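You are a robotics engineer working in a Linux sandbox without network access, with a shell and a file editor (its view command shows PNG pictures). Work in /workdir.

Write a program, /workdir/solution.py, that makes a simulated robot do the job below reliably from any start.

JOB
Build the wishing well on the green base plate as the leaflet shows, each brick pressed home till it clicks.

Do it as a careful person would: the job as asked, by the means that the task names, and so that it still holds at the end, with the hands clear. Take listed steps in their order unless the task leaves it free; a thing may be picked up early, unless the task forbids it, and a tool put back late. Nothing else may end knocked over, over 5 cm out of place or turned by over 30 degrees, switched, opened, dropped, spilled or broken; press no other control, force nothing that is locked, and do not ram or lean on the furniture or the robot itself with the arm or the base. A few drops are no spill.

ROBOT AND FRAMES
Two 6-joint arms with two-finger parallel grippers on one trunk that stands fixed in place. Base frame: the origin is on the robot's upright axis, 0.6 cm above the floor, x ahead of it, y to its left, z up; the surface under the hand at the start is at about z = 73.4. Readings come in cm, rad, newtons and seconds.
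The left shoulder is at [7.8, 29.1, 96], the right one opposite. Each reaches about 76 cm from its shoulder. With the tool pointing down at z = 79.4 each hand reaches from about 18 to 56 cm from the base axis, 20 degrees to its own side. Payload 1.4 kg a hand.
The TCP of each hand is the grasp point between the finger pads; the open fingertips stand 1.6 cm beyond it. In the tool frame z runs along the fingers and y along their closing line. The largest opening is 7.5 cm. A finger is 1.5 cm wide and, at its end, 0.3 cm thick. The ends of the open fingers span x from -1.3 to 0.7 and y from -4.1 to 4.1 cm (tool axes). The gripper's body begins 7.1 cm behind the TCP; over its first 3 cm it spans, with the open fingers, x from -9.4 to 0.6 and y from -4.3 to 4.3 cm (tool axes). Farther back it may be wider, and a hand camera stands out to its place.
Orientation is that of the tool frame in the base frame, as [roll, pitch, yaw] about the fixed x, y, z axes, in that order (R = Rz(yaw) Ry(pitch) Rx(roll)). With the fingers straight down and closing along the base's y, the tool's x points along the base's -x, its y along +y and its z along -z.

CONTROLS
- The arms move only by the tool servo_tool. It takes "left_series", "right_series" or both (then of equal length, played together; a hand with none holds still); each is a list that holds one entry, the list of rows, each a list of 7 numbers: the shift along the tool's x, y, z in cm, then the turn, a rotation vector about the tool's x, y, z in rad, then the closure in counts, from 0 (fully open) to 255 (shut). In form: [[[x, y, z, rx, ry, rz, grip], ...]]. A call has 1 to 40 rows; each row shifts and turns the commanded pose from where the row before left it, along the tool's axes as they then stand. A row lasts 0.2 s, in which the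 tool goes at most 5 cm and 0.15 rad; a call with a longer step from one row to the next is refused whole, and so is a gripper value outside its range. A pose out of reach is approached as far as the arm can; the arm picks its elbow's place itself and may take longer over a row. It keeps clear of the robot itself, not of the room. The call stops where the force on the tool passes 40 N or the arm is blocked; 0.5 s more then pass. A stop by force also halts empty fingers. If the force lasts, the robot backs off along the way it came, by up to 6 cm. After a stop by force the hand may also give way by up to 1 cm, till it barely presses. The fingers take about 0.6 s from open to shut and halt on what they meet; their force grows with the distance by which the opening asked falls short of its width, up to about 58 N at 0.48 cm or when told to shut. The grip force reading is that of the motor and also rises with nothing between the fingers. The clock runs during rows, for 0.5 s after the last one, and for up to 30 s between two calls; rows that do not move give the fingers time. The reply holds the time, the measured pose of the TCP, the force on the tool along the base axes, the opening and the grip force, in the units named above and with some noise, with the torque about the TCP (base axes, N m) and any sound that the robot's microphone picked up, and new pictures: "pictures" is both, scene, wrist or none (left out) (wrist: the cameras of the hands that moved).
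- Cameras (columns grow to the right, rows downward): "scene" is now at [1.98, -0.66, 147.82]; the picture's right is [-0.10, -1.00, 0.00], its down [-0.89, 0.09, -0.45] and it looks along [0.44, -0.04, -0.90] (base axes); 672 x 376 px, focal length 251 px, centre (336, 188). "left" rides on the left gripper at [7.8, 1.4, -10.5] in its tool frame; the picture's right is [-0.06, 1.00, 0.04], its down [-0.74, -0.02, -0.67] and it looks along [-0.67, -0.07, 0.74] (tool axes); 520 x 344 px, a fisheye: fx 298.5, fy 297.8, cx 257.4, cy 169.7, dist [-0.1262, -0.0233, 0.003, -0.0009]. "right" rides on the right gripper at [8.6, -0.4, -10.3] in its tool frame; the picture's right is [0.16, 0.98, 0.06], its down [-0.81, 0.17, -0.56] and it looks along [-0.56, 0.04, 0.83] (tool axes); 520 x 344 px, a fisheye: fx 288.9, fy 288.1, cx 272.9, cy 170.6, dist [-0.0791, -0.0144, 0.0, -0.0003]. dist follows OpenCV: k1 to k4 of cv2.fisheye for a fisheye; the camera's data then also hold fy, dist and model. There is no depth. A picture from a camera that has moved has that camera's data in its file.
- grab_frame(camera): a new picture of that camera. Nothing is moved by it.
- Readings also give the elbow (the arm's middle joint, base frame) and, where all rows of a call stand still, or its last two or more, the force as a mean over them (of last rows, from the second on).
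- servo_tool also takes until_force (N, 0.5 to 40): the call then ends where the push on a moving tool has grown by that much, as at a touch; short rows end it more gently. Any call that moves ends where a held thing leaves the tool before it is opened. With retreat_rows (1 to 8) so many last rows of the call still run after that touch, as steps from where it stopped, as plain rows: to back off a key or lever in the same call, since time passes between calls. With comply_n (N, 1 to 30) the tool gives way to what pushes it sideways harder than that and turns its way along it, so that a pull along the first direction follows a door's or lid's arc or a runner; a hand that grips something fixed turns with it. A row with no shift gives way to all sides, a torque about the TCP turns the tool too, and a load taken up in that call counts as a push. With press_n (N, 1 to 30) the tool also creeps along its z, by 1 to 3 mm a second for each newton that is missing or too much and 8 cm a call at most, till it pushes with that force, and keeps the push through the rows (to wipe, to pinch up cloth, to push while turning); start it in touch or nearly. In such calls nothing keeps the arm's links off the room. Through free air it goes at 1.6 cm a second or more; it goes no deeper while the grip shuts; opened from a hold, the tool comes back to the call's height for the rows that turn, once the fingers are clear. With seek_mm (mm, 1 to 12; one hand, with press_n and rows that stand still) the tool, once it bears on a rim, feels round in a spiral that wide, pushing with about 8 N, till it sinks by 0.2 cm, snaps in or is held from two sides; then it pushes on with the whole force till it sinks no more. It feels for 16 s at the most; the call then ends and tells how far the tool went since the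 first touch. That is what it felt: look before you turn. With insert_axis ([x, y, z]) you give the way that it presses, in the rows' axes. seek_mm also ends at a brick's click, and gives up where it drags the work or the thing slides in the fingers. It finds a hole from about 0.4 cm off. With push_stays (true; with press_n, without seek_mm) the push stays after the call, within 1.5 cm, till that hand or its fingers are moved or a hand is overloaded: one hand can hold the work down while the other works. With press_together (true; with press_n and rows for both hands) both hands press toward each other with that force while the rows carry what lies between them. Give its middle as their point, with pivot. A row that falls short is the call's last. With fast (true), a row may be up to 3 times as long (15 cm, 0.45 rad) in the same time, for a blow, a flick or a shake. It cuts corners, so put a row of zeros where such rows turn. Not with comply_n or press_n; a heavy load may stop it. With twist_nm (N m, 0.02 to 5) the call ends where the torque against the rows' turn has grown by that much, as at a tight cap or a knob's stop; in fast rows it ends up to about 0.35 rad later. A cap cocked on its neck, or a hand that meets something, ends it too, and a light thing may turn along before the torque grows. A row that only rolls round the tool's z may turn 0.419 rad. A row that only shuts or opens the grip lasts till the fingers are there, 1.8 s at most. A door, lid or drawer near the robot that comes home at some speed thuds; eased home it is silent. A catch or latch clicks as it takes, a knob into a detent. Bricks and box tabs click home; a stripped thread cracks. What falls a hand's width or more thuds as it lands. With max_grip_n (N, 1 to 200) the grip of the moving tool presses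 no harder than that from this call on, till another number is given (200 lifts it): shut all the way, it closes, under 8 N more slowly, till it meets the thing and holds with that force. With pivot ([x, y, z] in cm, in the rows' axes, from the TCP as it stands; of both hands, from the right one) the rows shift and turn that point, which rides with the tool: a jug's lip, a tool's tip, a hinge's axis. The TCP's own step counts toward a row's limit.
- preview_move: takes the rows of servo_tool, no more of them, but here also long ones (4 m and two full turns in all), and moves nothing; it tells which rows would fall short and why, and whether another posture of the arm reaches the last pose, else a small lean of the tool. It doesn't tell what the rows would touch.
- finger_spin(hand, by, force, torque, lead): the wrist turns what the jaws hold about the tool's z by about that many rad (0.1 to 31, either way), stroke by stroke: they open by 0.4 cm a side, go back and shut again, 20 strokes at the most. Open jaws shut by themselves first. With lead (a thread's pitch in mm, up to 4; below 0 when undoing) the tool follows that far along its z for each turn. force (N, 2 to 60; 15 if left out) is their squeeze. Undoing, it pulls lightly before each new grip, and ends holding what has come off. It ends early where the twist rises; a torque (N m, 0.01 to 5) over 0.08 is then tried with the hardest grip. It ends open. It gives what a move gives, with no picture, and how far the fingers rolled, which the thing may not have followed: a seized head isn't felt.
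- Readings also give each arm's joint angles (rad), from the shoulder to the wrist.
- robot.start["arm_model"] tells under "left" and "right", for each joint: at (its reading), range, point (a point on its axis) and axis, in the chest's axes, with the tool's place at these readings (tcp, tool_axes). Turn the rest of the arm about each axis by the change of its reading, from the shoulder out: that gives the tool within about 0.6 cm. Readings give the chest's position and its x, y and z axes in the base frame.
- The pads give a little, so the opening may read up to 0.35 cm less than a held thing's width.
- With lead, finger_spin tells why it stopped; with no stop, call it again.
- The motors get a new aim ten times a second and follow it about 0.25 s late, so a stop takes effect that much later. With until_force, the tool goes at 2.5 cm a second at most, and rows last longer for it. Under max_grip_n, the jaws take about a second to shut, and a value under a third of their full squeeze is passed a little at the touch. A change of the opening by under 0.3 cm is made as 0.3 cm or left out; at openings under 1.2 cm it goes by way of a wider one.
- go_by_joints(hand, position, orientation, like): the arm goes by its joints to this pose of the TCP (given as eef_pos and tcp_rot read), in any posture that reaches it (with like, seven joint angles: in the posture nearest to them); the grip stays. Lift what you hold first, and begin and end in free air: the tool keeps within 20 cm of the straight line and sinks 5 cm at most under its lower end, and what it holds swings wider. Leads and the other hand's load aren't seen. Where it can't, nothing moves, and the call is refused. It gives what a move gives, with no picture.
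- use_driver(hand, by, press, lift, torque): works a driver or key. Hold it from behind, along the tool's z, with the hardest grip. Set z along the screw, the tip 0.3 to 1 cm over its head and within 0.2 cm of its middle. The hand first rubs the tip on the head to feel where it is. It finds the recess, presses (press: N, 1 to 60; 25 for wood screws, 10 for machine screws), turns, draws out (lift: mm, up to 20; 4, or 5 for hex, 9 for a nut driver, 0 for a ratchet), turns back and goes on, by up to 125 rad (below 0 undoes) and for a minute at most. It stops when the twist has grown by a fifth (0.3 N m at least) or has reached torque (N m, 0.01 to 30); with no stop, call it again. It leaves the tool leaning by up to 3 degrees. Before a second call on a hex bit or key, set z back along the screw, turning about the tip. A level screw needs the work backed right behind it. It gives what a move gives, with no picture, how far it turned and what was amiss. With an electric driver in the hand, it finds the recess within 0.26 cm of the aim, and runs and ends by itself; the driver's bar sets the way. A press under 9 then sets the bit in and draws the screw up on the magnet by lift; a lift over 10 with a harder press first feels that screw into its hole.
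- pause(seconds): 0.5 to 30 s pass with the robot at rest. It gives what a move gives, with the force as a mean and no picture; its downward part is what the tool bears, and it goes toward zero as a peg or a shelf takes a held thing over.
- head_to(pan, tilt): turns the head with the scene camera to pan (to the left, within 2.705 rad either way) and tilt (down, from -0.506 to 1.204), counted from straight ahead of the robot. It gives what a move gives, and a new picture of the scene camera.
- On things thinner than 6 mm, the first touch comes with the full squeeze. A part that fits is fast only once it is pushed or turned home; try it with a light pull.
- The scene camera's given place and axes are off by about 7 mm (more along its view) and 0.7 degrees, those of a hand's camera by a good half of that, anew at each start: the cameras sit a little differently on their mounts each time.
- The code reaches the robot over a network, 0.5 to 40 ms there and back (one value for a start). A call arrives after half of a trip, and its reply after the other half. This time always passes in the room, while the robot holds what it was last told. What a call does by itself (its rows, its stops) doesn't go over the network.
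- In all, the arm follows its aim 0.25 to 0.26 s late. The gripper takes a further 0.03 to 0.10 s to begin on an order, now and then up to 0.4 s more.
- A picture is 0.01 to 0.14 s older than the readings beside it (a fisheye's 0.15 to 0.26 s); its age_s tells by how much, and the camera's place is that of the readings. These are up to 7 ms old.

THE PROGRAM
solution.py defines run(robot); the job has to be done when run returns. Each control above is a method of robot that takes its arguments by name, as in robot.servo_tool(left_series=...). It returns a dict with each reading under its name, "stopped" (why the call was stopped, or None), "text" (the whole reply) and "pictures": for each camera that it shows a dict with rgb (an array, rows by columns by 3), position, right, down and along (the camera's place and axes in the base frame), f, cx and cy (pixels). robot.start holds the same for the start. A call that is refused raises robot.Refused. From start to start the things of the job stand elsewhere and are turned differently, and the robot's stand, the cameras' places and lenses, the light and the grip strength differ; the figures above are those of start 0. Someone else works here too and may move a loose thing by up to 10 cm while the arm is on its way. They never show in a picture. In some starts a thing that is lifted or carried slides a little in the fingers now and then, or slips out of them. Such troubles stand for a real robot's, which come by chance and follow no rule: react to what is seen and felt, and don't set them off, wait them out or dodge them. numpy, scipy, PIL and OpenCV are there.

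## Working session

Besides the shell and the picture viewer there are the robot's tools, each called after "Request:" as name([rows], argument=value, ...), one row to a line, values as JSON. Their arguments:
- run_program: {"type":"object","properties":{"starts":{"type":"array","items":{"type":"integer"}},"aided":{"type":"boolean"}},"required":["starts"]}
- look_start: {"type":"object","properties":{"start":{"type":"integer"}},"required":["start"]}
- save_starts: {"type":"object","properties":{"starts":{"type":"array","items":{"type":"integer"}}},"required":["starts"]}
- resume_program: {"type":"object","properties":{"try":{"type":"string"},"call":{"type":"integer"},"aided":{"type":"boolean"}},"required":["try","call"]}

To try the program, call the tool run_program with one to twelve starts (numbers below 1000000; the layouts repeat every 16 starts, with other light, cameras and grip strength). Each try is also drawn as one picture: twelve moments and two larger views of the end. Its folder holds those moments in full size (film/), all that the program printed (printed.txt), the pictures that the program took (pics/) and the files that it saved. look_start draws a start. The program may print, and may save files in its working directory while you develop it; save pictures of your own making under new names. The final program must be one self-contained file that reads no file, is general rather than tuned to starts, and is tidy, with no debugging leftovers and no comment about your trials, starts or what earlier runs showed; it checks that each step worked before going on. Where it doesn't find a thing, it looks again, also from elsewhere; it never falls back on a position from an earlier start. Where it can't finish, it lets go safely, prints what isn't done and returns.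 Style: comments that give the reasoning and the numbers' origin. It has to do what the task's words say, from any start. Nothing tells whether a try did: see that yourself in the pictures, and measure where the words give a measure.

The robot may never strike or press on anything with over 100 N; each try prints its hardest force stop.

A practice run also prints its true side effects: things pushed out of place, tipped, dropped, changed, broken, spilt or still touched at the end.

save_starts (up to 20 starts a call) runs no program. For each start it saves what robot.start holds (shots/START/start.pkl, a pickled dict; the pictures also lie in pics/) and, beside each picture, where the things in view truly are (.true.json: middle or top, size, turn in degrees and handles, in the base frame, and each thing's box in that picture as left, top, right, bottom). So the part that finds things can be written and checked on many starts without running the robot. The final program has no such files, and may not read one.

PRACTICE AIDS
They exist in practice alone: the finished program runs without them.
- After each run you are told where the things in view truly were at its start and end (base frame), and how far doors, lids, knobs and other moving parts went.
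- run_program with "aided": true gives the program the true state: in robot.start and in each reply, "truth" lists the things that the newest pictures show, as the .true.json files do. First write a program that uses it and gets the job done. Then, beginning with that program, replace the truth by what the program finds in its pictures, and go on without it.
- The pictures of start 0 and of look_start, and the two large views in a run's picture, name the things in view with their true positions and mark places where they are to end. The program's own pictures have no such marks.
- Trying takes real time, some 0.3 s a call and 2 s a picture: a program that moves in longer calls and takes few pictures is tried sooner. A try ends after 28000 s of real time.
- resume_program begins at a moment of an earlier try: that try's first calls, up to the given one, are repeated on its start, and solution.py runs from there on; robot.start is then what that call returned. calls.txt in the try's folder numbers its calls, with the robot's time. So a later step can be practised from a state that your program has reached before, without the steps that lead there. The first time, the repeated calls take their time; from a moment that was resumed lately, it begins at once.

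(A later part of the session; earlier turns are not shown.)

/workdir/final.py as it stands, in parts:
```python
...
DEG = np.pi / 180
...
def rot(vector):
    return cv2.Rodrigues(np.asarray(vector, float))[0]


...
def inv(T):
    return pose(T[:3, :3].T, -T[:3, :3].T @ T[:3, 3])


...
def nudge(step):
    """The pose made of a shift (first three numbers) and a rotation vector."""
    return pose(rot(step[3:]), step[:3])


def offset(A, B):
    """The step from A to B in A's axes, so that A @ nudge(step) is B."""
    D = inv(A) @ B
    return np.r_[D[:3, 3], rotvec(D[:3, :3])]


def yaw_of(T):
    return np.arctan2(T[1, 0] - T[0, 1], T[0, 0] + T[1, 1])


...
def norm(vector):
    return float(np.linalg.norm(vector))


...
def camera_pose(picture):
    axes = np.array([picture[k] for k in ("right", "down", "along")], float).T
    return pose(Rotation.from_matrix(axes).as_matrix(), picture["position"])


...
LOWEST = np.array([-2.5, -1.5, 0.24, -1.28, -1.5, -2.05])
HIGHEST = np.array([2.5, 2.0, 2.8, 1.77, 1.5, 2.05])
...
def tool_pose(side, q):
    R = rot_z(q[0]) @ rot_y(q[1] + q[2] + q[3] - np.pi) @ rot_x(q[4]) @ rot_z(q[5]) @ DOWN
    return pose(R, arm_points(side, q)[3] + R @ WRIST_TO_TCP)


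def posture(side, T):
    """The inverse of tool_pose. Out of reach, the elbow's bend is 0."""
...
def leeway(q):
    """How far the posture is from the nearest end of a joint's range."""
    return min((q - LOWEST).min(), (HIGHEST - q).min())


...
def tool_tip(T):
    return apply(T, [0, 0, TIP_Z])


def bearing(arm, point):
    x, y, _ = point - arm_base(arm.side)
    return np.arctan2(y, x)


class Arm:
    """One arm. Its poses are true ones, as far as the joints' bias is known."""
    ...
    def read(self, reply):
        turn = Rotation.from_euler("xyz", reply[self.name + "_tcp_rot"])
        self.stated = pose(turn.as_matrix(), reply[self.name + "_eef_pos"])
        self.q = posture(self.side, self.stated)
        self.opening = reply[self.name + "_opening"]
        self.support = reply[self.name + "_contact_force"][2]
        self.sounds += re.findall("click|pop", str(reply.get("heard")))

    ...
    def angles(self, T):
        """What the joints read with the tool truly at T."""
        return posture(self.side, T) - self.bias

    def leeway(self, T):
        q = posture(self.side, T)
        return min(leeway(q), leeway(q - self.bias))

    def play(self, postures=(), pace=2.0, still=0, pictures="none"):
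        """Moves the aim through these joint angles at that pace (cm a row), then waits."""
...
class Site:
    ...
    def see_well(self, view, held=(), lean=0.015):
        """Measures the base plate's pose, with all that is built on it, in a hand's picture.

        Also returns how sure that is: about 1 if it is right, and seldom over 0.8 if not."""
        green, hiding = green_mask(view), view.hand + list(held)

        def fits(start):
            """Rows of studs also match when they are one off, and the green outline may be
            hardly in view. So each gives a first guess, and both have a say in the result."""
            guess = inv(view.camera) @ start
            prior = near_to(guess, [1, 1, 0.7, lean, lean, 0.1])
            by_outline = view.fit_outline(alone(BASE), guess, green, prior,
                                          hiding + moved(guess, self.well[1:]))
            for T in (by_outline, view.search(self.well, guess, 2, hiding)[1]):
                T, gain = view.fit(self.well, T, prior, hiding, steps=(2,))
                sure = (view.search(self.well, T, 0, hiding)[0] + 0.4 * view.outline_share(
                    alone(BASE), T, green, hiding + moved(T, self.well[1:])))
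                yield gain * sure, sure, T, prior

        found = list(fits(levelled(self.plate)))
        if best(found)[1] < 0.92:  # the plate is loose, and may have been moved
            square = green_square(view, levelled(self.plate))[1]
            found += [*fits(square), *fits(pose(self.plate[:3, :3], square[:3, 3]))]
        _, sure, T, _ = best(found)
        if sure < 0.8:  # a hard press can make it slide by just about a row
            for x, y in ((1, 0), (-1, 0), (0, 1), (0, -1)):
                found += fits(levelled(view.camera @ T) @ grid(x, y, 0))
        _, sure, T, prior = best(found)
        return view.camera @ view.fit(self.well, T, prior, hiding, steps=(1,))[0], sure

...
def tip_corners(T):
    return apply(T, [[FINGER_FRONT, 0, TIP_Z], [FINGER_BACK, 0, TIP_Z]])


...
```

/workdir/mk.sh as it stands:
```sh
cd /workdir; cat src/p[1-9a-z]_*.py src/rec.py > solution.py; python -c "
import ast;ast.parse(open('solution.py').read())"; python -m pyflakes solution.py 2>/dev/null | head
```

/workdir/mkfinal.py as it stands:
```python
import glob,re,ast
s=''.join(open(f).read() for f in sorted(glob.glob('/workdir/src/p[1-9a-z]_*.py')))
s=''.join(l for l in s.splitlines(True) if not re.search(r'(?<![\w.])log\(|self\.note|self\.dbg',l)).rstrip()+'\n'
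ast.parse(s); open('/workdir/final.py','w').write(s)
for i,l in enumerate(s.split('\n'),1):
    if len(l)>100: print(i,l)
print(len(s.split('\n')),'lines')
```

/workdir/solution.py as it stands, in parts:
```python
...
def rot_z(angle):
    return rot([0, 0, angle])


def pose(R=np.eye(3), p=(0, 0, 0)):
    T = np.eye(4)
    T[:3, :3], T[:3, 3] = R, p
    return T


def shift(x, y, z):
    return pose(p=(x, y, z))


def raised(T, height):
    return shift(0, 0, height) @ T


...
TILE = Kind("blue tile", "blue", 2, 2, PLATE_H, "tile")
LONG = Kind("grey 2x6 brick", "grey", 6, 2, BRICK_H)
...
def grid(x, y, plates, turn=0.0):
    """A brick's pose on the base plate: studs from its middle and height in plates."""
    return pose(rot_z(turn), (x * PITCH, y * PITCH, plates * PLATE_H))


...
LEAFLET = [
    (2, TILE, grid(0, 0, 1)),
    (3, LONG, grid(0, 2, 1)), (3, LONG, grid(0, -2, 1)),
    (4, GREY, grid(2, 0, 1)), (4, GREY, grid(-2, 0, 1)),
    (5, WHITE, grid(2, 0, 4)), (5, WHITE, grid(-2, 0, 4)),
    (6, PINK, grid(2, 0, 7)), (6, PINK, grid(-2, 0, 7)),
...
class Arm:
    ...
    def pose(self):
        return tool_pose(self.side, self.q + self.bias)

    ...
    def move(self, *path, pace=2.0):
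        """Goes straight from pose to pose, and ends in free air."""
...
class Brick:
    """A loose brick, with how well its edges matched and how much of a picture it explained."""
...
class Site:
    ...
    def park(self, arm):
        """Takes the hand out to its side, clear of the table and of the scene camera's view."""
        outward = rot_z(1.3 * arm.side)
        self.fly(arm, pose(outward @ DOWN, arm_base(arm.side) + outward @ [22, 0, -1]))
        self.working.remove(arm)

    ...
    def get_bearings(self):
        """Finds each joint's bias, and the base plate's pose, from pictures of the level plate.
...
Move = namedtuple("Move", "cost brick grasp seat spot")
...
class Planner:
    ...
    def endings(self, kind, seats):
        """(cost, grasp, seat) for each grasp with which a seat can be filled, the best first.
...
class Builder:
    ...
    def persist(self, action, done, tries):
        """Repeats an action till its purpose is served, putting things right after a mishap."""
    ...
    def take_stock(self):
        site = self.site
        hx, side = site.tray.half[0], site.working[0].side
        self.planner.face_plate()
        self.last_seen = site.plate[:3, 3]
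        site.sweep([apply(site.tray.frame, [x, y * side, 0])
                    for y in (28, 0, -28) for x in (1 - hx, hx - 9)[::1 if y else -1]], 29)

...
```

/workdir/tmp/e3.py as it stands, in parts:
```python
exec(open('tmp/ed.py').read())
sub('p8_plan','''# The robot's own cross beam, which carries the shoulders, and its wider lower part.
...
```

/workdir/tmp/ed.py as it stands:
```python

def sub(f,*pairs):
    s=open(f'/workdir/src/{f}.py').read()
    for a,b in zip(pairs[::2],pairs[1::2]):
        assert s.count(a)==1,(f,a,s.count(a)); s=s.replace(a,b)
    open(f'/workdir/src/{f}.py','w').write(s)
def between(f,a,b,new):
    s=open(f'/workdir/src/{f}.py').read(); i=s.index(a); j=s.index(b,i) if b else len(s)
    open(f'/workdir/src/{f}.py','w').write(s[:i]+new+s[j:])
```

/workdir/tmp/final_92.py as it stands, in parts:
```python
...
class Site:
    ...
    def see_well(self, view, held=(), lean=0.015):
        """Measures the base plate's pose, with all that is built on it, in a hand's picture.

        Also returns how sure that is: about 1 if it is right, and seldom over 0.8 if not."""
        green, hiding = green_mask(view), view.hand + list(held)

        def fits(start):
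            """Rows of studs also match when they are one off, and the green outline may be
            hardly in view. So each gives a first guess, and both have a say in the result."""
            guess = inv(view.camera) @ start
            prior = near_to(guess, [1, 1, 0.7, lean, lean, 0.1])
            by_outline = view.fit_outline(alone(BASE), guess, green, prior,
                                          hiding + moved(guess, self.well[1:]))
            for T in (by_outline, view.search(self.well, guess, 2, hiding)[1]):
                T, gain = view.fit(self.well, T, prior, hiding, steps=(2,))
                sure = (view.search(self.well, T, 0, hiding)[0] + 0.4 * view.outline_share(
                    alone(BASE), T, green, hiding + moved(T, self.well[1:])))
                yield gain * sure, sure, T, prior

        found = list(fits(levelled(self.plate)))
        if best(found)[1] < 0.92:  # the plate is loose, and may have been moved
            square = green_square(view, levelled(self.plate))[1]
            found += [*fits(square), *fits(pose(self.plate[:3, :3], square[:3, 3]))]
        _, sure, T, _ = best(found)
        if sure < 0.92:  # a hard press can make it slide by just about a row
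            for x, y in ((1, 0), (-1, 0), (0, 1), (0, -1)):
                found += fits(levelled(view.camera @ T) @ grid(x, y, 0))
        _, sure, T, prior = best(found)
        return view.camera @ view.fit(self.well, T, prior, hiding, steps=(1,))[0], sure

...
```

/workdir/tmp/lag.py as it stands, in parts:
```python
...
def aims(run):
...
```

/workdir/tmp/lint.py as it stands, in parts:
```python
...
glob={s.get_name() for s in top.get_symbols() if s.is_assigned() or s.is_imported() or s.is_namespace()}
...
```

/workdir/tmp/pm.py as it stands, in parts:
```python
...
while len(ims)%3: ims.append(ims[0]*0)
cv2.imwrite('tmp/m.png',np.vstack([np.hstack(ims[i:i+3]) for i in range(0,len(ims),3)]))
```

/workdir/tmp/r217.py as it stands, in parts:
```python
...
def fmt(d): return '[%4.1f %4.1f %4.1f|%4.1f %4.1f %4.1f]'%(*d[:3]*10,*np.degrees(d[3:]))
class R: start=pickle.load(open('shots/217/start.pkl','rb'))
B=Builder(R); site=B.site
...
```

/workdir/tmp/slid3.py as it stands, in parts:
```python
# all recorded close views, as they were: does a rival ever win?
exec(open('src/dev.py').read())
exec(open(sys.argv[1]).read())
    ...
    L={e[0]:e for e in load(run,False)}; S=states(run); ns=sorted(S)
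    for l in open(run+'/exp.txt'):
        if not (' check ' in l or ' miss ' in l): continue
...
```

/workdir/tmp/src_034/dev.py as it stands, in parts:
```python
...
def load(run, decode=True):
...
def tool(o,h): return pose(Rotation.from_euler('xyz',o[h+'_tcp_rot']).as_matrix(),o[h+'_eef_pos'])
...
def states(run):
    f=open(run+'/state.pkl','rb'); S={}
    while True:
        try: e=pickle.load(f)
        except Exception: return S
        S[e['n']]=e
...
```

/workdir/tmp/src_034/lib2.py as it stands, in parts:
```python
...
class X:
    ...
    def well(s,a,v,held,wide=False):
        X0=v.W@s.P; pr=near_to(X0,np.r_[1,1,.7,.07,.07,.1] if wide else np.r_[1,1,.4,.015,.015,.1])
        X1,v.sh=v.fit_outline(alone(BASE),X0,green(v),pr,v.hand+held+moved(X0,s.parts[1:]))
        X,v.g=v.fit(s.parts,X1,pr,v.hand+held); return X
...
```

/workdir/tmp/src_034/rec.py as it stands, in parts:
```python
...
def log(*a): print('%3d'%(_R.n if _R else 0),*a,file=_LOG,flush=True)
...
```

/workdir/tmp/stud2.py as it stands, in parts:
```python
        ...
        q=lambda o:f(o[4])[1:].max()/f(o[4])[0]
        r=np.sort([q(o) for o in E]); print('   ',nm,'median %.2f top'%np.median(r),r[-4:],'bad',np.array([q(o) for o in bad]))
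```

```bash
cd /workdir; export OMP_NUM_THREADS=1 OPENBLAS_NUM_THREADS=1; python - <<'E'
exec(open('tmp/ed.py').read())
sub('p9_site','if sure < 0.8:  # a hard press','if sure < 0.92:  # a hard press')
E
python mkfinal.py; python tmp/lint.py final.py | grep -v "'side'"; diff tmp/final_035.py final.py
cat > tmp/ends.py <<'E'
import sys,glob,cv2,numpy as np
ims=[]
for d in sorted(glob.glob('runs/%s_*'%sys.argv[1])):
    s=cv2.imread(sorted(glob.glob(d+'/film/*.png'))[-1]); b,g,r=cv2.split(s.astype(int))
    m=np.float32((g-r>25)&(g-b>8)&(g<130)); H,W=m.shape; m[:int(H*.42)]=0; m[int(H*.68):]=0; m[:,:int(W*.35)]=0; m[:,int(W*.7):]=0
    y,x=np.unravel_index(cv2.GaussianBlur(m,(0,0),12).argmax(),m.shape)
    c=cv2.resize(s[y-40:y+35,x-36:x+36],(240,250),interpolation=cv2.INTER_CUBIC)
    h=cv2.imread(sorted(glob.glob(d+'/pics/*.png'),key=lambda f:int(f.split('/')[-1].split('_')[0]))[-1])[::-1,::-1]
    im=np.hstack([c,h[94:,130:390]]); cv2.putText(im,d[-3:],(5,20),0,.7,(0,0,255),2); ims.append(im)
while len(ims)%3: ims.append(ims[0]*0)
cv2.imwrite('tmp/m.png',np.vstack([np.hstack(ims[i:i+3]) for i in range(0,len(ims),3)]))
E
python tmp/ends.py 035
```

```text
2340 lines
UNDEFINED .Brick.top self
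unused global run
unused attrs set()
self attrs undefined set()
1398a1399,1402
>         _, sure, T, _ = best(found)
>         if sure < 0.92:  # a hard press can make it slide by just about a row
>             for x, y in ((1, 0), (-1, 0), (0, 1), (0, -1)):
>                 found += fits(levelled(view.camera @ T) @ grid(x, y, 0))
1406c1410
<         if sure < (0.9 if jump > 0.8 else 0.4 if self.vouched else 0.7 + 0.25 * jump):
---
>         if sure < (0.9 if jump > 0.8 else 0.55 if self.vouched else 0.7 + 0.25 * jump):
2154,2156c2158,2164
<     def see_seat(self, arm, kind, seat):
<         """The step from a seat to the brick that stands on it. None if there is none."""
<         site, view = self.site, arm.look()
---
>     def see_seat(self, move):
>         """The step from a move's seat to the brick that stands on it. None if there is none."""
>         site, seat, arm, kind = self.site, move.seat, move.grasp.arm, move.brick.kind
>         above = raised(site.plate @ seat @ move.grasp.T, 4.5)
>         if norm((arm.pose - above)[:3, 3]) > 2.5:
>             site.travel(arm, above)
>         view = arm.look()
2190,2193c2198,2201
<             above = raised(site.plate @ seat @ grasp.T, 4.5)
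<             if norm((arm.pose - above)[:3, 3]) > 2.5:
<                 site.travel(arm, above)
<             miss = self.see_seat(arm, kind, seat)
---
>             miss = self.see_seat(move)
>             if miss is None:  # taken for loose by mistake, it would lift the base plate along
>                 site.relocate(arm)
>                 miss = self.see_seat(move)
```

View /workdir/tmp/m.png

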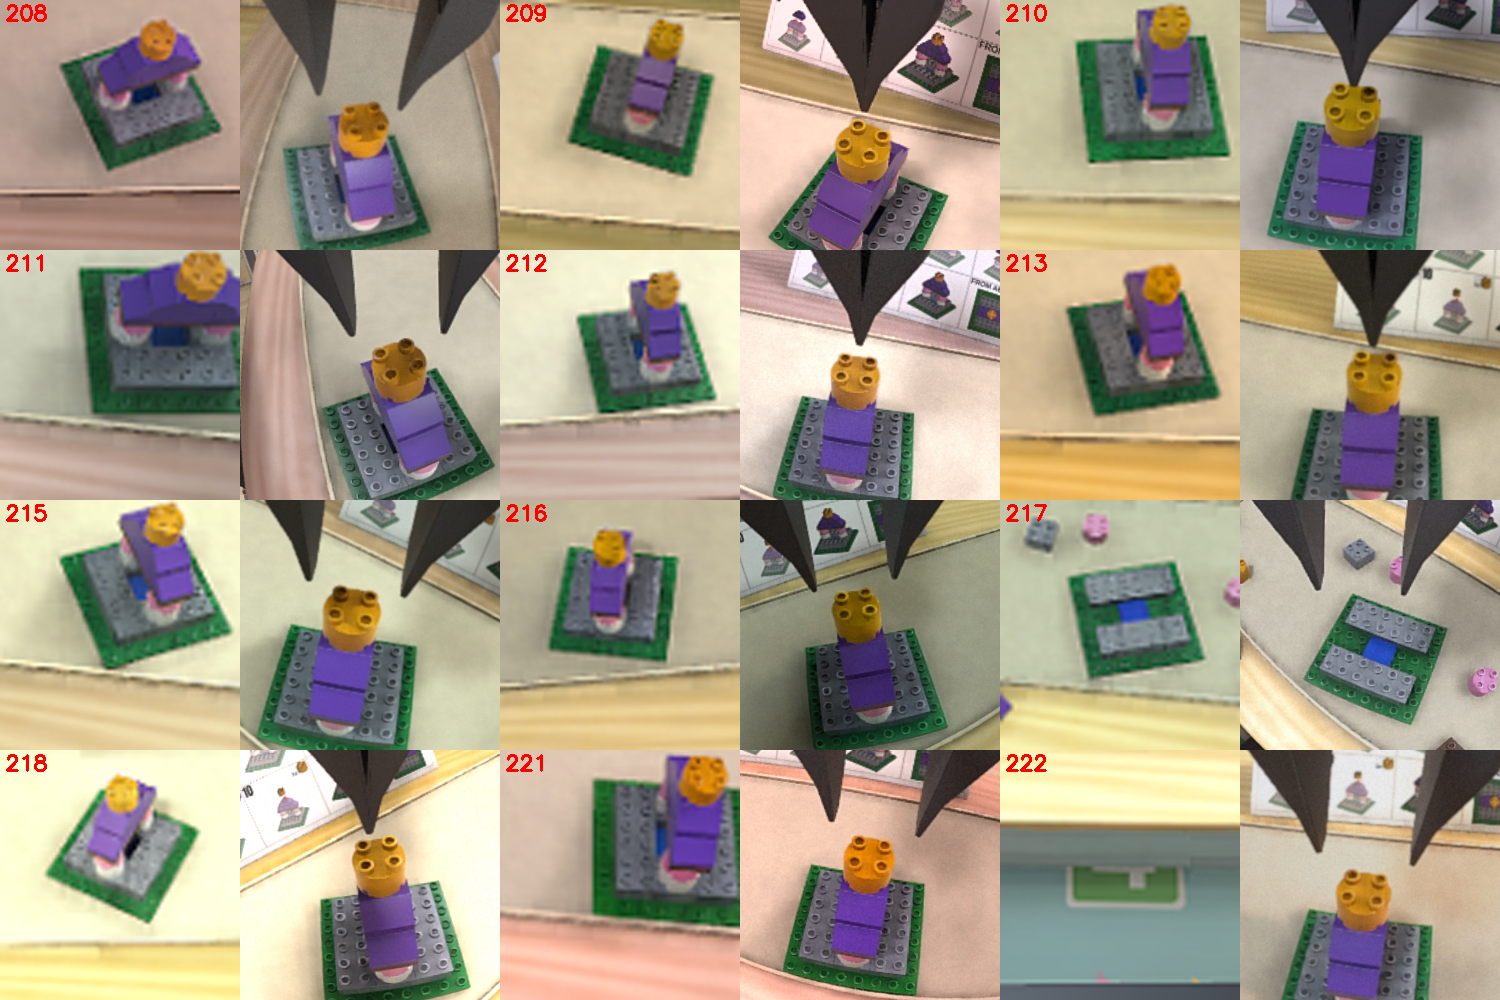

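```bash
cd /workdir; sh mk.sh; cat >> solution.py <<'E'

def exp(B):
    site=B.site; site.working=[site.arms[0]]
    site.arms[0].move(raised(site.arms[0].pose,10))
    site.well+=[(TILE,grid(0,0,1),1),(LONG,grid(-2,0,1,np.pi/2),2),(LONG,raised(grid(2,0,1,np.pi/2),.15),3)]
    site.get_bearings()
    site.plate=site.plate@pose(rot_z(-np.pi/2)); site.well[2:]=[(LONG,grid(0,-2,1),2)]
    B.to_do=[e for e in LEAFLET[1:] if not (e[1] is LONG and e[2][1,3]<0)]
    B.planner.face_plate=lambda: None; B.take_stock()
    site.plate=site.plate@shift(1.8,.36,0); site.vouched=True
    c,g,seat=[e for e in B.planner.endings(LONG,[grid(0,2,1)]) if e[1].arm is site.arms[0] and e[1].tilt==20][0]
    B.pending=Move(c,Brick(LONG,site.plate@seat),g,seat,None); g.arm.gap=0
    ss=B.see_seat; done=set()
    def see_seat(move):
        m=ss(move)
        if move.brick.kind not in done: done.add(move.brick.kind); log('FORCED NONE'); return None
        return m
    B.see_seat=see_seat
    while len(B.to_do)>11:
        left=len(B.to_do); B.persist(B.advance,lambda: len(B.to_do)<left,20)
    site.park(site.working[0])
Builder.build=exp
_run3=run
def run(robot):
    for c in ('left','right'): robot.start['pictures'][c]=robot.grab_frame(camera=c)['pictures'][c]
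    _run3(robot)
E
python -c "import ast;ast.parse(open('solution.py').read())"
```

```text
(no output)
```

Request:
resume_program(try="035_start217", call=243)

```text
start 217: the program crashed; ended at 555 s after 38 calls; force stops 0; side effects: none; picture: runs/037_start217/film.png
truly, at the start (base frame, cm): green base plate middle [41.8, -11.8, 75.5], turned -79.0 degrees; blue two-by-two building tile middle [53.6, -21.5, 75.3], turned -54.0 degrees; grey two-by-six brick middle [47.7, -38.8, 76.1], turned -72.0 degrees; grey two-by-six brick middle [55.9, 15.7, 76.1], turned 41.0 degrees; grey two-by-two brick middle [53.1, -0.4, 76.1], turned -16.0 degrees; grey two-by-two brick middle [52.7, -29.9, 76.1], turned -179.0 degrees; white round brick middle [32.1, 27.0, 75.6], turned 177.0 degrees; white round brick middle [57.6, 30.5, 75.6], turned 156.0 degrees; pink round brick middle [45.2, -22.9, 76.1], turned 17.0 degrees; pink round brick middle [53.8, -6.8, 76.1], turned 173.0 degrees; brown two-by-six building plate middle [34.7, -26.8, 75.5], turned -109.0 degrees; purple two-by-two brick middle [33.6, -40.9, 76.1], turned -73.0 degrees; purple two-by-two sloped brick middle [39.7, 20.7, 76.1], turned 129.0 degrees; purple two-by-two sloped brick middle [30.9, 5.5, 75.6], turned -129.0 degrees; purple two-by-two sloped brick middle [46.4, 23.9, 76.1], turned 168.0 degrees; purple two-by-two sloped brick middle [30.5, 15.4, 75.6], turned 102.0 degrees
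truly, at the end (base frame, cm): green base plate middle [40.9, -10.2, 75.5], turned -80.0 degrees; blue two-by-two building tile middle [40.9, -10.2, 75.9], turned -80.0 degrees; grey two-by-six brick middle [37.7, -10.7, 76.8], turned 100.0 degrees; grey two-by-six brick middle [43.9, -9.7, 77.0], turned -80.0 degrees; grey two-by-two brick middle [52.6, 0.0, 76.1], turned -17.0 degrees; grey two-by-two brick middle [52.0, -29.5, 76.1], turned -179.0 degrees; white round brick middle [32.1, 27.0, 75.6], turned 177.0 degrees; white round brick middle [57.6, 30.5, 75.6], turned 156.0 degrees; pink round brick middle [44.5, -22.5, 76.1], turned 17.0 degrees; pink round brick middle [53.3, -6.5, 76.1], turned 173.0 degrees; brown two-by-six building plate middle [34.0, -26.3, 75.5], turned -109.0 degrees; purple two-by-two brick middle [32.9, -40.4, 76.1], turned -74.0 degrees; purple two-by-two sloped brick middle [39.3, 21.2, 76.1], turned 129.0 degrees; purple two-by-two sloped brick middle [30.9, 5.5, 75.6], turned -129.0 degrees; purple two-by-two sloped brick middle [46.0, 24.3, 76.1], turned 167.0 degrees; purple two-by-two sloped brick middle [30.5, 15.4, 75.6], turned 102.0 degrees
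Traceback (most recent call last):
  File "solution.py", line 2462, in run
    _run3(robot)
    ~~~~~^^^^^^^
  File "solution.py", line 2435, in run
    else: _run(_R)
          ~~~~^^^^
  File "solution.py", line 2372, in run
    Builder(robot).build()
    ~~~~~~~~~~~~~~~~~~~~^^
  File "solution.py", line 2447, in exp
    c,g,seat=[e for e in B.planner.endings(LONG,[grid(0,2,1)]) if e[1].arm is site.arms[0] and e[1].tilt==20][0]
             ~~~~~~~~~~~~~~~~~~~~~~~~~~~~~~~~~~~~~~~~~~~~~~~~~~~~~~~~~~~~~~~~~~~~~~~~~~~~~~~~~~~~~~~~~~~~~~~~^^^
IndexError: list index out of range
```

```bash
cd /workdir; python - <<'E'
s=open('solution.py').read()
s=s.replace("c,g,seat=[e for e in B.planner.endings(LONG,[grid(0,2,1)]) if e[1].arm is site.arms[0] and e[1].tilt==20][0]",
"E=B.planner.endings(LONG,[grid(0,2,1)]); log(site.plate[:3,3],yaw_of(site.plate)/DEG,[(round(c,1),g.arm.name,g.tilt) for c,g,_ in E]); c,g,seat=min(E,key=lambda e: abs(e[1].tilt-20)+100*(e[1].arm is not site.arms[0]))")
open('solution.py','w').write(s)
import json,pickle,numpy as np,glob
exec(open('final.py').read())
np.set_printoptions(precision=2,suppress=True,linewidth=200)
class R: start=pickle.load(open('shots/217/start.pkl','rb'))
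a=Arm(R,'left',1)
for n in (243,253,263,276):
    T=camera_pose(json.load(open('runs/035_start217/pics/%03d_left.json'%n)))@inv(a.stated_mount); q=posture(1,T)
    print(n,T[:3,3],T[:3,2],q,leeway(q))
E
```

```text
243 [ 45.1  -11.28  79.19] [ 0.11 -0.42 -0.9 ] [-0.79  1.15  0.58  1.02 -0.22 -0.56] 0.33919689021416777
253 [ 44.57 -11.45  79.11] [ 0.1  -0.42 -0.9 ] [-0.8   1.14  0.6   1.02 -0.23 -0.56] 0.35538113756555034
263 [ 44.72 -11.39  83.29] [ 0.1  -0.42 -0.9 ] [-0.79  1.12  0.47  1.17 -0.23 -0.57] 0.22952555413572678
276 [ 44.25 -10.93  82.41] [ 0.08 -0.4  -0.91] [-0.8   1.13  0.49  1.17 -0.22 -0.57] 0.24687109390346612
```

Request:
resume_program(try="035_start217", call=243)

```text
start 217: the program crashed; ended at 552 s after 38 calls; force stops 0; side effects: none; picture: runs/038_start217/film.png
truly, at the start (base frame, cm): green base plate middle [41.8, -11.8, 75.5], turned -79.0 degrees; blue two-by-two building tile middle [53.6, -21.5, 75.3], turned -54.0 degrees; grey two-by-six brick middle [47.7, -38.8, 76.1], turned -72.0 degrees; grey two-by-six brick middle [55.9, 15.7, 76.1], turned 41.0 degrees; grey two-by-two brick middle [53.1, -0.4, 76.1], turned -16.0 degrees; grey two-by-two brick middle [52.7, -29.9, 76.1], turned -179.0 degrees; white round brick middle [32.1, 27.0, 75.6], turned 177.0 degrees; white round brick middle [57.6, 30.5, 75.6], turned 156.0 degrees; pink round brick middle [45.2, -22.9, 76.1], turned 17.0 degrees; pink round brick middle [53.8, -6.8, 76.1], turned 173.0 degrees; brown two-by-six building plate middle [34.7, -26.8, 75.5], turned -109.0 degrees; purple two-by-two brick middle [33.6, -40.9, 76.1], turned -73.0 degrees; purple two-by-two sloped brick middle [39.7, 20.7, 76.1], turned 129.0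 degrees; purple two-by-two sloped brick middle [30.9, 5.5, 75.6], turned -129.0 degrees; purple two-by-two sloped brick middle [46.4, 23.9, 76.1], turned 168.0 degrees; purple two-by-two sloped brick middle [30.5, 15.4, 75.6], turned 102.0 degrees
truly, at the end (base frame, cm): green base plate middle [40.9, -10.2, 75.5], turned -80.0 degrees; blue two-by-two building tile middle [40.9, -10.2, 75.9], turned -80.0 degrees; grey two-by-six brick middle [37.7, -10.7, 76.8], turned 100.0 degrees; grey two-by-six brick middle [43.9, -9.7, 77.0], turned -80.0 degrees; grey two-by-two brick middle [52.6, 0.0, 76.1], turned -17.0 degrees; grey two-by-two brick middle [52.0, -29.5, 76.1], turned -179.0 degrees; white round brick middle [32.1, 27.0, 75.6], turned 177.0 degrees; white round brick middle [57.6, 30.5, 75.6], turned 156.0 degrees; pink round brick middle [44.5, -22.5, 76.1], turned 17.0 degrees; pink round brick middle [53.3, -6.5, 76.1], turned 173.0 degrees; brown two-by-six building plate middle [34.0, -26.3, 75.5], turned -109.0 degrees; purple two-by-two brick middle [32.9, -40.4, 76.1], turned -74.0 degrees; purple two-by-two sloped brick middle [39.3, 21.2, 76.1], turned 129.0 degrees; purple two-by-two sloped brick middle [30.9, 5.5, 75.6], turned -129.0 degrees; purple two-by-two sloped brick middle [46.0, 24.3, 76.1], turned 167.0 degrees; purple two-by-two sloped brick middle [30.5, 15.4, 75.6], turned 102.0 degrees
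Traceback (most recent call last):
  File "solution.py", line 2462, in run
    _run3(robot)
    ~~~~~^^^^^^^
  File "solution.py", line 2435, in run
    else: _run(_R)
          ~~~~^^^^
  File "solution.py", line 2372, in run
    Builder(robot).build()
    ~~~~~~~~~~~~~~~~~~~~^^
  File "solution.py", line 2456, in exp
    left=len(B.to_do); B.persist(B.advance,lambda: len(B.to_do)<left,20)
                       ~~~~~~~~~^^^^^^^^^^^^^^^^^^^^^^^^^^^^^^^^^^^^^^^^
  File "solution.py", line 2333, in persist
    action()
    ~~~~~~^^
  File "solution.py", line 2421, in _adv2
    b=_io.BytesIO(); _P(b).dump(self); _pk.dump((_R.n,b.getvalue()),_SN); _SN.flush()
                     ~~~~~~~~~~^^^^^^
AttributeError: Can't get local object 'exp.<locals>.<lambda>'
```

```bash
cd /workdir; echo 'Builder.advance=_adv' >> solution.py; tail -3 runs/038_start217/exp.txt | cut -c1-400; export OMP_NUM_THREADS=1; cat > tmp/jumps.py <<'E'
exec(open('src/dev.py').read()); exec(open('final.py').read())
rows=[]
for run in sorted(sum((glob.glob('runs/0%d_*'%k) for k in (28,29,30,34)),[])):
    L={e[0]:e for e in load(run,False)}; S=states(run); ns=sorted(S)
    lines=open(run+'/exp.txt').read().split('\n'); prev=None
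    for l in lines:
        if ' check ' in l:
            n=int(l.split()[0])
            if n==ns[-1]: continue
            st=S[n]; o=L[n][3]; h=st['arm']
            if o[h+'_opening']>1: continue
            m=ns[ns.index(n)-1]
            d=(S[ns[ns.index(n)+1]]['plate']-st['plate'])[:2,3]
            s=1 if h=='left' else -1; q=posture(s,tool(o,h))+st['bias']; T=tool_pose(s,q)
            F=np.array([L[k][3][h+'_contact_force'] for k in range(m,n)]); k=F[:,2].argmax()
            rows.append((run[5:],n,len(st['well']),np.degrees(np.arcsin(T[2,0])),norm(d),rot_z(-q[0])[:2,:2]@d,rot_z(-q[0])@F[k],q))
pickle.dump(rows,open('tmp/jumps.pkl','wb'))
print(len(rows))
for r in sorted(rows,key=lambda r:-r[4])[:14]: print(r[0],r[1],r[2],'tilt %.0f jump %.1f'%r[3:5],r[5],r[6],r[7][2:])
t=np.array([r[3] for r in rows]); j=np.array([r[4] for r in rows]); f=np.array([r[6][2] for r in rows])
for a in range(-25,30,5):
    s=(abs(t-a)<2.5)&(f>28)
    if s.any(): print(a,s.sum(),'median %.2f'%np.median(j[s]),'>1cm',(j[s]>1).sum())
E
python tmp/jumps.py
```

```text
 36  sweep [53. 18. 75.] 13 []
 36 stock ['brown 2x6 plate', 'grey 2x2 brick', 'grey 2x2 brick', 'pink round brick', 'pink round brick', 'purple 2x2 brick', 'purple slope', 'purple slope', 'purple slope', 'purple slope', 'white round brick', 'white round brick', 'yellow round brick']
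 36 [ 41.19 -11.98  74.91] -80.4286802025217 [(np.float64(2.0), 'right', -5), (np.float64(2.0), 'right', -5), (np.float64(2.0), 'right', 0), (np.float64(2.0), 'right', 0), (np.float64(2.0), 'right', -10), (np.float64(2.0), 'right', -10), (np.float64(2.1), 'right', 5), (np.float64(2.1), 'right', 5), (np.float64(2.1), 'right', 10), (np.float64(2.1), 'right', 10), (np.float64(2.1), 'right', 15), (np.
739
034_start204 241 3 tilt -8 jump 2.7 [-2.71  0.4 ] [-1.35  0.16 33.4 ] [ 0.63  1.3  -0.05 -0.32]
034_start198 130 2 tilt -13 jump 2.2 [-2.18  0.01] [-2.19  0.19 34.5 ] [ 0.65  1.23 -0.11 -0.41]
034_start196 193 2 tilt -10 jump 2.1 [-2.1   0.15] [-0.11  0.43 31.2 ] [ 0.76  1.23 -0.01 -0.08]
028_start84 183 2 tilt -8 jump 2.1 [-2.08  0.06] [-2.15  0.47 32.2 ] [ 0.76  1.24 -0.01 -0.06]
029_start148 156 2 tilt -8 jump 2.0 [-2.03  0.1 ] [-0.39  0.09 23.2 ] [ 0.68  1.26 -0.01 -0.05]
028_start70 145 2 tilt -14 jump 1.8 [-1.81  0.38] [ 3.53  0.07 34.9 ] [ 0.67  1.21 -0.1  -0.4 ]
030_start164 221 2 tilt -9 jump 0.9 [0.93 0.19] [-1.78 -0.62 31.6 ] [ 0.75  1.23 -0.   -0.09]
030_start150 150 2 tilt -14 jump 0.8 [0.81 0.09] [ 1.07 -0.48 24.  ] [ 0.67  1.21 -0.12 -0.45]
030_start153 261 3 tilt -23 jump 0.5 [-0.16  0.52] [ 0.64 -0.21 14.6 ] [ 0.6   1.12 -0.21 -0.49]
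034_start192 234 3 tilt -14 jump 0.5 [-0.41 -0.28] [ 0.85  0.35 12.1 ] [1.3  1.11 0.25 1.38]
030_start150 960 16 tilt -24 jump 0.5 [0.38 0.31] [ 4.07  1.23 13.  ] [ 0.46  1.33 -0.1  -0.24]
030_start153 222 3 tilt -24 jump 0.5 [-0.13  0.44] [-0.28 -0.   33.9 ] [ 0.55  1.15 -0.24 -0.53]
030_start153 242 3 tilt -23 jump 0.4 [-0.16  0.41] [-1.84 -0.29 33.3 ] [ 0.57  1.13 -0.21 -0.5 ]
030_start150 129 2 tilt -14 jump 0.4 [0.05 0.43] [-3.67 -0.35 34.5 ] [ 0.67  1.22 -0.11 -0.4 ]
-25 32 median 0.18 >1cm 0
-20 20 median 0.20 >1cm 0
-15 39 median 0.18 >1cm 2
-10 211 median 0.17 >1cm 3
-5 8 median 0.08 >1cm 0
0 4 median 0.10 >1cm 0
5 6 median 0.17 >1cm 0
```

Request:
resume_program(try="035_start217", call=243)

```text
start 217: the program ran to its end; ended at 808 s after 205 calls; force stops 0; side effects: none; picture: runs/039_start217/film.png
truly, at the start (base frame, cm): green base plate middle [41.8, -11.8, 75.5], turned -79.0 degrees; blue two-by-two building tile middle [53.6, -21.5, 75.3], turned -54.0 degrees; grey two-by-six brick middle [47.7, -38.8, 76.1], turned -72.0 degrees; grey two-by-six brick middle [55.9, 15.7, 76.1], turned 41.0 degrees; grey two-by-two brick middle [53.1, -0.4, 76.1], turned -16.0 degrees; grey two-by-two brick middle [52.7, -29.9, 76.1], turned -179.0 degrees; white round brick middle [32.1, 27.0, 75.6], turned 177.0 degrees; white round brick middle [57.6, 30.5, 75.6], turned 156.0 degrees; pink round brick middle [45.2, -22.9, 76.1], turned 17.0 degrees; pink round brick middle [53.8, -6.8, 76.1], turned 173.0 degrees; brown two-by-six building plate middle [34.7, -26.8, 75.5], turned -109.0 degrees; purple two-by-two brick middle [33.6, -40.9, 76.1], turned -73.0 degrees; purple two-by-two sloped brick middle [39.7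, 20.7, 76.1], turned 129.0 degrees; purple two-by-two sloped brick middle [30.9, 5.5, 75.6], turned -129.0 degrees; purple two-by-two sloped brick middle [46.4, 23.9, 76.1], turned 168.0 degrees; purple two-by-two sloped brick middle [30.5, 15.4, 75.6], turned 102.0 degrees
truly, at the end (base frame, cm): green base plate middle [40.8, -9.8, 75.5], turned -81.0 degrees; blue two-by-two building tile middle [40.8, -9.8, 75.9], turned -81.0 degrees; grey two-by-six brick middle [37.7, -10.3, 76.8], turned 99.0 degrees; grey two-by-six brick middle [44.0, -9.3, 76.8], turned -81.0 degrees; grey two-by-two brick middle [40.4, -6.6, 76.8], turned 9.0 degrees; grey two-by-two brick middle [41.3, -13.0, 76.8], turned -171.0 degrees; white round brick middle [32.1, 27.0, 75.6], turned 177.0 degrees; white round brick middle [57.6, 30.5, 75.6], turned 156.0 degrees; pink round brick middle [44.5, -22.5, 76.1], turned 17.0 degrees; pink round brick middle [53.3, -6.5, 76.1], turned 173.0 degrees; brown two-by-six building plate middle [34.1, -26.3, 75.5], turned -109.0 degrees; purple two-by-two brick middle [32.9, -40.4, 76.1], turned -74.0 degrees; purple two-by-two sloped brick middle [39.3, 21.2, 76.1], turned 129.0 degrees; purple two-by-two sloped brick middle [30.9, 5.5, 75.6], turned -129.0 degrees; purple two-by-two sloped brick middle [46.0, 24.3, 76.1], turned 167.0 degrees; purple two-by-two sloped brick middle [30.5, 15.4, 75.6], turned 102.0 degrees
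```

```bash
cd /workdir; export OMP_NUM_THREADS=1; cp final.py solution.py; grep -E "FORCED|TROUBLE|relocate|well sure|check|click" runs/039_start217/exp.txt | cut -c1-120 | head -30; cat > tmp/jumps2.py <<'E'
exec(open('src/dev.py').read()); exec(open('final.py').read())
for run,n in (('034_start204',241),('034_start198',130),('029_start148',156),('028_start70',145)):
    L={e[0]:e for e in load('runs/'+run,False)}; st=states('runs/'+run)[n]; h=st['arm']; s=1 if h=='left' else -1
    print(run); p0=None
    for k in range(n-9,n):
        o=L[k][3]; q=posture(s,tool(o,h))+st['bias']; T=tool_pose(s,q); p=tool_tip(T)
        if p0 is None: p0=p
        R=rot_z(-q[0]); rows=np.array(L[k][2][h+'_series'][0])
        print(' ',k,len(rows),R@(p-p0),R@o[h+'_contact_force'],np.degrees(q[1:4]).round(1))
E
python tmp/jumps2.py
```

```text
 38    well sure 0.82 jump 1.8
 38 TROUBLE the base plate is not where it was
 41    relocate 0.77 [-0.57  1.78  0.05]
 43    relocate 0.86 [-0.55  1.98 -0.24]
 45    relocate 0.59 [-0.48  1.75  0.18]
 47    check [ 0.0  0.3  2.1| 7.7 -0.2 -0.1] rawz 2.0 m0.51 []
 47 FORCED NONE
 49    relocate 0.85 [ 0.01 -0.04 -0.09]
 51    relocate 0.85 [-0.04  0.17 -0.3 ]
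 53    relocate 0.64 [ 0.03 -0.01  0.1 ]
 55    check [ 0.0  0.3  2.1| 7.8 -0.0 -0.0] rawz 1.9 m0.52 []
 66    check [-0.0 -0.0  1.2|-0.2  1.1 -0.1] rawz 0.8 m0.58 []
 79    check [-0.0  0.0  0.3|-0.2 -0.6 -0.0] rawz 0.1 m0.62 []
 86       !  heard: click
 86    press 25 ['click'] [-4.5  4.7 -9.1]
 91    check [ 0.1 -0.0  0.0|-0.5 -0.1 -0.0] rawz -0.2 m0.61 ['click']
133    check [-0.1 -0.2  0.3|-0.2 -1.3 -0.2] rawz 0.3 m0.51 []
133 FORCED NONE
135    relocate 1.06 [ 0.03  0.12 -0.22]
137    check [-0.1 -0.4  0.6|-0.4 -1.4 -0.2] rawz 1.0 m0.51 []
143       !  heard: click
143    press 13 ['click'] [-0.8  0.2 -1.6]
147    check [ 0.1 -0.5  0.6|-0.7 -0.9 -0.3] rawz 0.9 m0.52 ['click']
190    check [ 0.2  0.0  0.0|-0.4 -0.5  0.1] rawz 0.9 m0.56 []
197       !  heard: click
197    press 13 ['click'] [-2.3 -0.9 -2.1]
201    check [ 0.0  0.4  0.0| 0.5  0.1  0.1] rawz 0.8 m0.53 ['click']
034_start204
  232 6 [0. 0. 0.] [-3.4   0.11  8.7 ] [76.  13.2 86.6]
  233 4 [ 0.1  -0.04 -0.13] [-0.25  0.77 18.4 ] [76.2 13.1 86.3]
  234 3 [ 0.14  0.01 -0.06] [ 1.61  0.43 14.7 ] [76.  13.2 86.2]
  235 6 [ 0.02  0.04 -0.36] [ 0.45  0.94 25.  ] [76.1 13.7 85.9]
  236 6 [-0.26  0.09 -1.19] [-1.35  0.15 33.4 ] [77.4 13.1 86.1]
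  237 4 [ 0.22  0.03 -0.19] [ 4.35  0.78 13.2 ] [76.3 13.  86.1]
  238 4 [0.27 0.04 0.01] [3.4  0.02 3.  ] [76.5 12.1 86.6]
  239 3 [-2.64  0.07 -0.06] [7.08 0.07 6.7 ] [77.1 12.  92.8]
  240 9 [-1.06  0.13  2.6 ] [-1.02  0.66 -0.5 ] [61.2 36.3 74.7]
034_start198
  121 6 [0. 0. 0.] [ 3.    1.29 10.1 ] [76.1 10.9 84. ]
  122 5 [ 0.18 -0.02  0.07] [0.49 0.09 9.3 ] [74.5 14.  81.7]
  123 6 [ 0.03  0.01 -0.06] [ 0.99  0.03 13.3 ] [74.3 14.7 81.5]
  124 7 [-0.25 -0.14 -0.51] [-0.76 -0.38 24.3 ] [75.  14.2 82.1]
  125 7 [-0.65 -0.16 -1.26] [-2.2   0.14 34.5 ] [74.8 16.4 80.9]
  126 4 [-0.09 -0.18 -0.29] [-3.61 -0.06 15.  ] [74.3 15.2 81.2]
  127 4 [ 0.06 -0.14 -0.02] [-6.55  1.04  2.  ] [75.1 12.9 82.6]
  128 4 [-2.68 -0.22 -0.13] [-0.29  0.27  7.6 ] [75.9 12.  89. ]
  129 9 [-1.55  0.84  1.9 ] [3.32 0.11 0.  ] [60.6 37.3 70.3]
029_start148
  147 1 [0. 0. 0.] [ 1.72 -0.07 -0.5 ] [59.7 37.7 72.8]
  148 1 [-0.01  0.02  0.17] [ 2.44 -0.54 -0.4 ] [59.4 37.9 72.8]
  149 6 [ 0.96 -0.26 -2.9 ] [-0.57 -0.29  7.8 ] [80.   4.3 91. ]
  150 3 [ 0.98 -0.11 -3.13] [ 2.11 -0.66 14.1 ] [77.4 10.1 87.5]
  151 3 [ 1.03 -0.19 -3.1 ] [-0.28 -0.35 13.2 ] [78.5  7.8 88.7]
  152 7 [ 1.03 -0.26 -3.33] [-0.39  0.08 23.2 ] [79.7  5.9 89.6]
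  153 6 [ 1.1  -0.29 -3.13] [-2.02  0.13  3.  ] [80.6  3.5 90.9]
  154 4 [-2.33 -0.2  -3.29] [-3.04  0.15  5.5 ] [77.7 11.  93.8]
  155 8 [-0.69  0.16 -1.58] [3.29 1.41 0.2 ] [61.  38.8 72.2]
028_start70
  136 1 [0. 0. 0.] [ 5.03 -0.13  1.6 ] [72.9 17.5 74.6]
  137 2 [-0.04  0.08 -0.09] [ 2.49 -0.25  3.6 ] [72.9 17.6 74.6]
  138 7 [-0.22 -0.01 -0.45] [ 0.68 -0.89 13.2 ] [73.8 16.7 75.3]
  139 8 [-0.47 -0.02 -1.07] [-0.55  1.18 23.6 ] [74.8 15.9 75.9]
  140 8 [-0.89 -0.07 -1.84] [ 3.53  0.16 34.9 ] [75.2 16.7 75.6]
  141 5 [-0.17 -0.07 -0.73] [-3.88 -0.25 13.4 ] [75.  14.7 76.2]
  142 5 [-0.03 -0.13 -0.45] [-6.52  0.12  1.5 ] [75.1 13.9 76.6]
  143 4 [-2.07  0.09 -0.57] [-4.09 -0.46  6.  ] [76.2 11.8 82.4]
  144 9 [-3.65  1.23  2.44] [-3.81 -0.22  0.2 ] [59.2 38.5 69.4]
```

```bash
cd /workdir; export OMP_NUM_THREADS=1; cat > tmp/clips.py <<'E'
exec(open('src/dev.py').read()); exec(open('final.py').read())
import collections
C=collections.Counter(); ex=collections.defaultdict(list)
for run in sorted(sum((glob.glob('runs/%s_*'%k) for k in sys.argv[1:]),[])):
    L=load(run,False); aim={h:tool(L[0][3],h) for h in('left','right')}
    lines=[(int(l.split()[0]),l.split()[1]) for l in open(run+'/exp.txt') if len(l.split())>1 and l.split()[0].isdigit() and l.split()[1] not in('!','well')]
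    for n,name,k,o in L[1:]:
        for h,s in(('left',1),('right',-1)):
            if name=='go_by_joints' and k['hand']==h: aim[h]=tool(o,h)
            if h+'_series' not in k: continue
            hit=set()
            for r in k[h+'_series'][0]:
                aim[h]=aim[h]@nudge(np.array(r[:6])); q=posture(s,aim[h])
                if any(r[:6]): hit|={'%d-'%j for j in np.flatnonzero(q<LOWEST-.029)}|{'%d+'%j for j in np.flatnonzero(q>HIGHEST+.029)}
            if o['stopped']: aim[h]=tool(o,h)
            for j in hit:
                key=(j,([w for m,w in lines if m<n] or [''])[-1]); C[key]+=1; ex[key].append('%s:%d'%(run[14:],n))
for k,c in C.most_common(): print(k,c,ex[k][:5])
E
python tmp/clips.py 030 034; grep -n "def play" -A14 src/p6_arm.py; grep -n "def press_on_top" -A12 src/pb_build.py
```

```text
('2-', 'press') 26 ['150:127', '150:128', '150:148', '150:958', '150:959']
('2-', 'check') 17 ['150:120', '150:121', '150:141', '153:213', '153:214']
('2-', 'STEP') 5 ['149:863', '158:939', '180:37', '180:1000', '196:1134']
('2-', 'grasp') 4 ['149:865', '180:39', '180:1002', '193:427']
('2-', 'rests') 2 ['164:476', '164:481']
('2-', 'miss') 2 ['164:478', '164:479']
('2-', 'TROUBLE') 2 ['164:487', '164:488']
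('2-', 'refine') 1 ['158:943']
('3+', 'TROUBLE') 1 ['164:488']
61:    def play(self, postures=(), pace=2.0, still=0, pictures="none"):
62-        """Moves the aim through these joint angles at that pace (cm a row), then waits."""
63-        closure, rows, aims = int(round(255 * (1 - self.gap / WIDEST))), [], [self.aim]
64-        for q in postures:
65-            start = posture(self.side, aims[-1])
66-            end = np.clip(q + self.sag, LOWEST - 0.03, HIGHEST + 0.03)
67-            step = offset(aims[-1], tool_pose(self.side, end))
68-            count = int(max(norm(step[:3]) / pace, norm(step[3:]) / 0.12)) + 1
69-            aims += [tool_pose(self.side, q) for q in np.linspace(start, end, count + 1)[1:]]
70-        aims += [aims[-1]] * still
71-        for before, after in zip(aims, aims[1:]):
72-            rows.append([*map(float, offset(before, after)), closure])
73-        for first in range(0, len(rows), 40):
74-            part = rows[first:first + 40]
75-            reply = self.robot.servo_tool(**{self.name + "_series": [part]}, pictures=pictures)
410:    def press_on_top(self, arm, point):
411-        """Presses on a point with the lower corner of the shut fingertips."""
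412-        corners = tip_corners(arm.pose)
413-        share = np.clip(0.5 + (corners[0, 2] - corners[1, 2]) / 0.25, 0.1, 0.9)
414-        T = shift(*point - (1 - share) * corners[0] - share * corners[1]) @ arm.pose
415-        if arm.gap:
416-            arm.grip(0)
417-        arm.move(raised(T, 1.2))
418-        arm.sink(raised(T, -1.2))
419-        self.press(arm, apply(arm.pose @ inv(T), point), PRESSES_FREE)
420-        arm.move(raised(arm.pose, 2.5))
421-
422-    def make_sure(self):
```

```bash
cd /workdir; export OMP_NUM_THREADS=1; python - <<'E'
exec(open('tmp/ed.py').read())
sub('p6_arm',
'''            start = posture(self.side, aims[-1])
            end = np.clip(q + self.sag, LOWEST - 0.03, HIGHEST + 0.03)
''','''            start = posture(self.side, aims[-1])
            # Its neighbours make up for what the elbow may not stretch, or the hand would dip.
            relief = max(LOWEST[2] - 0.03 - (q + self.sag)[2], 0) * np.array([0, 0.5, 0, 0.5, 0, 0])
            end = np.clip(q + self.sag - relief, LOWEST - 0.03, HIGHEST + 0.03)
''')
sub('pb_build',
'''        """Presses on a point with the lower corner of the shut fingertips."""
        corners = tip_corners(arm.pose)
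        share = np.clip(0.5 + (corners[0, 2] - corners[1, 2]) / 0.25, 0.1, 0.9)
        T = shift(*point - (1 - share) * corners[0] - share * corners[1]) @ arm.pose
''','''        """Presses on a point with the lower corner of the shut fingertips.

        To reach the far end of a long brick, the hand may have to point farther out."""
        for pitch in np.arange(0, 12, 2) * DEG:
            T = pose(rot(rot_z(bearing(arm, point)) @ [0, -pitch, 0])) @ arm.pose
            corners = tip_corners(T)
            share = np.clip(0.5 + (corners[0, 2] - corners[1, 2]) / 0.25, 0.1, 0.9)
            T = shift(*point - (1 - share) * corners[0] - share * corners[1]) @ T
            if arm.angles(raised(T, 2.5))[2] > LOWEST[2] + 0.15:
                break
        log("   PITCHED %.0f" % (pitch / DEG)) if pitch else None
''')
E
python mkfinal.py; python tmp/lint.py final.py | grep -v "'side'"; grep -n "PITCHED" final.py; python - <<'E'
import pickle
exec(open('final.py').read())
np.set_printoptions(precision=2,suppress=True,linewidth=200)
class R:
    start=pickle.load(open('shots/217/start.pkl','rb'))
    def servo_tool(**k): return {**R.start,'stopped':None,'text':''}
a=Arm(R,'left',1)
T=tool_pose(1,np.array([-0.79,1.15,0.45,1.1,-0.22,-0.56]))
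for h in (0,3,6,9,12):
    G=raised(T,h); a.play([a.angles(G)]); print(h,a.angles(G)[2].round(2),(a.aim-G)[:3,3],np.degrees(offset(G,a.aim)[3:]))
E
sh mk.sh; rm -rf tmp/src_040; cp -r src tmp/src_040
```

```text
2348 lines
UNDEFINED .Brick.top self
unused global run
unused attrs set()
self attrs undefined set()
0 0.45 [0. 0. 0.] [-0.  0.  0.]
3 0.31 [0. 0. 0.] [-0.  0.  0.]
6 0.0 [-0.37  0.38 -0.04] [-0.  0.  0.]
9 0.0 [-1.03  1.04 -0.43] [-0.  0.  0.]
12 0.0 [-1.75  1.77 -0.98] [-0.  0.  0.]
```

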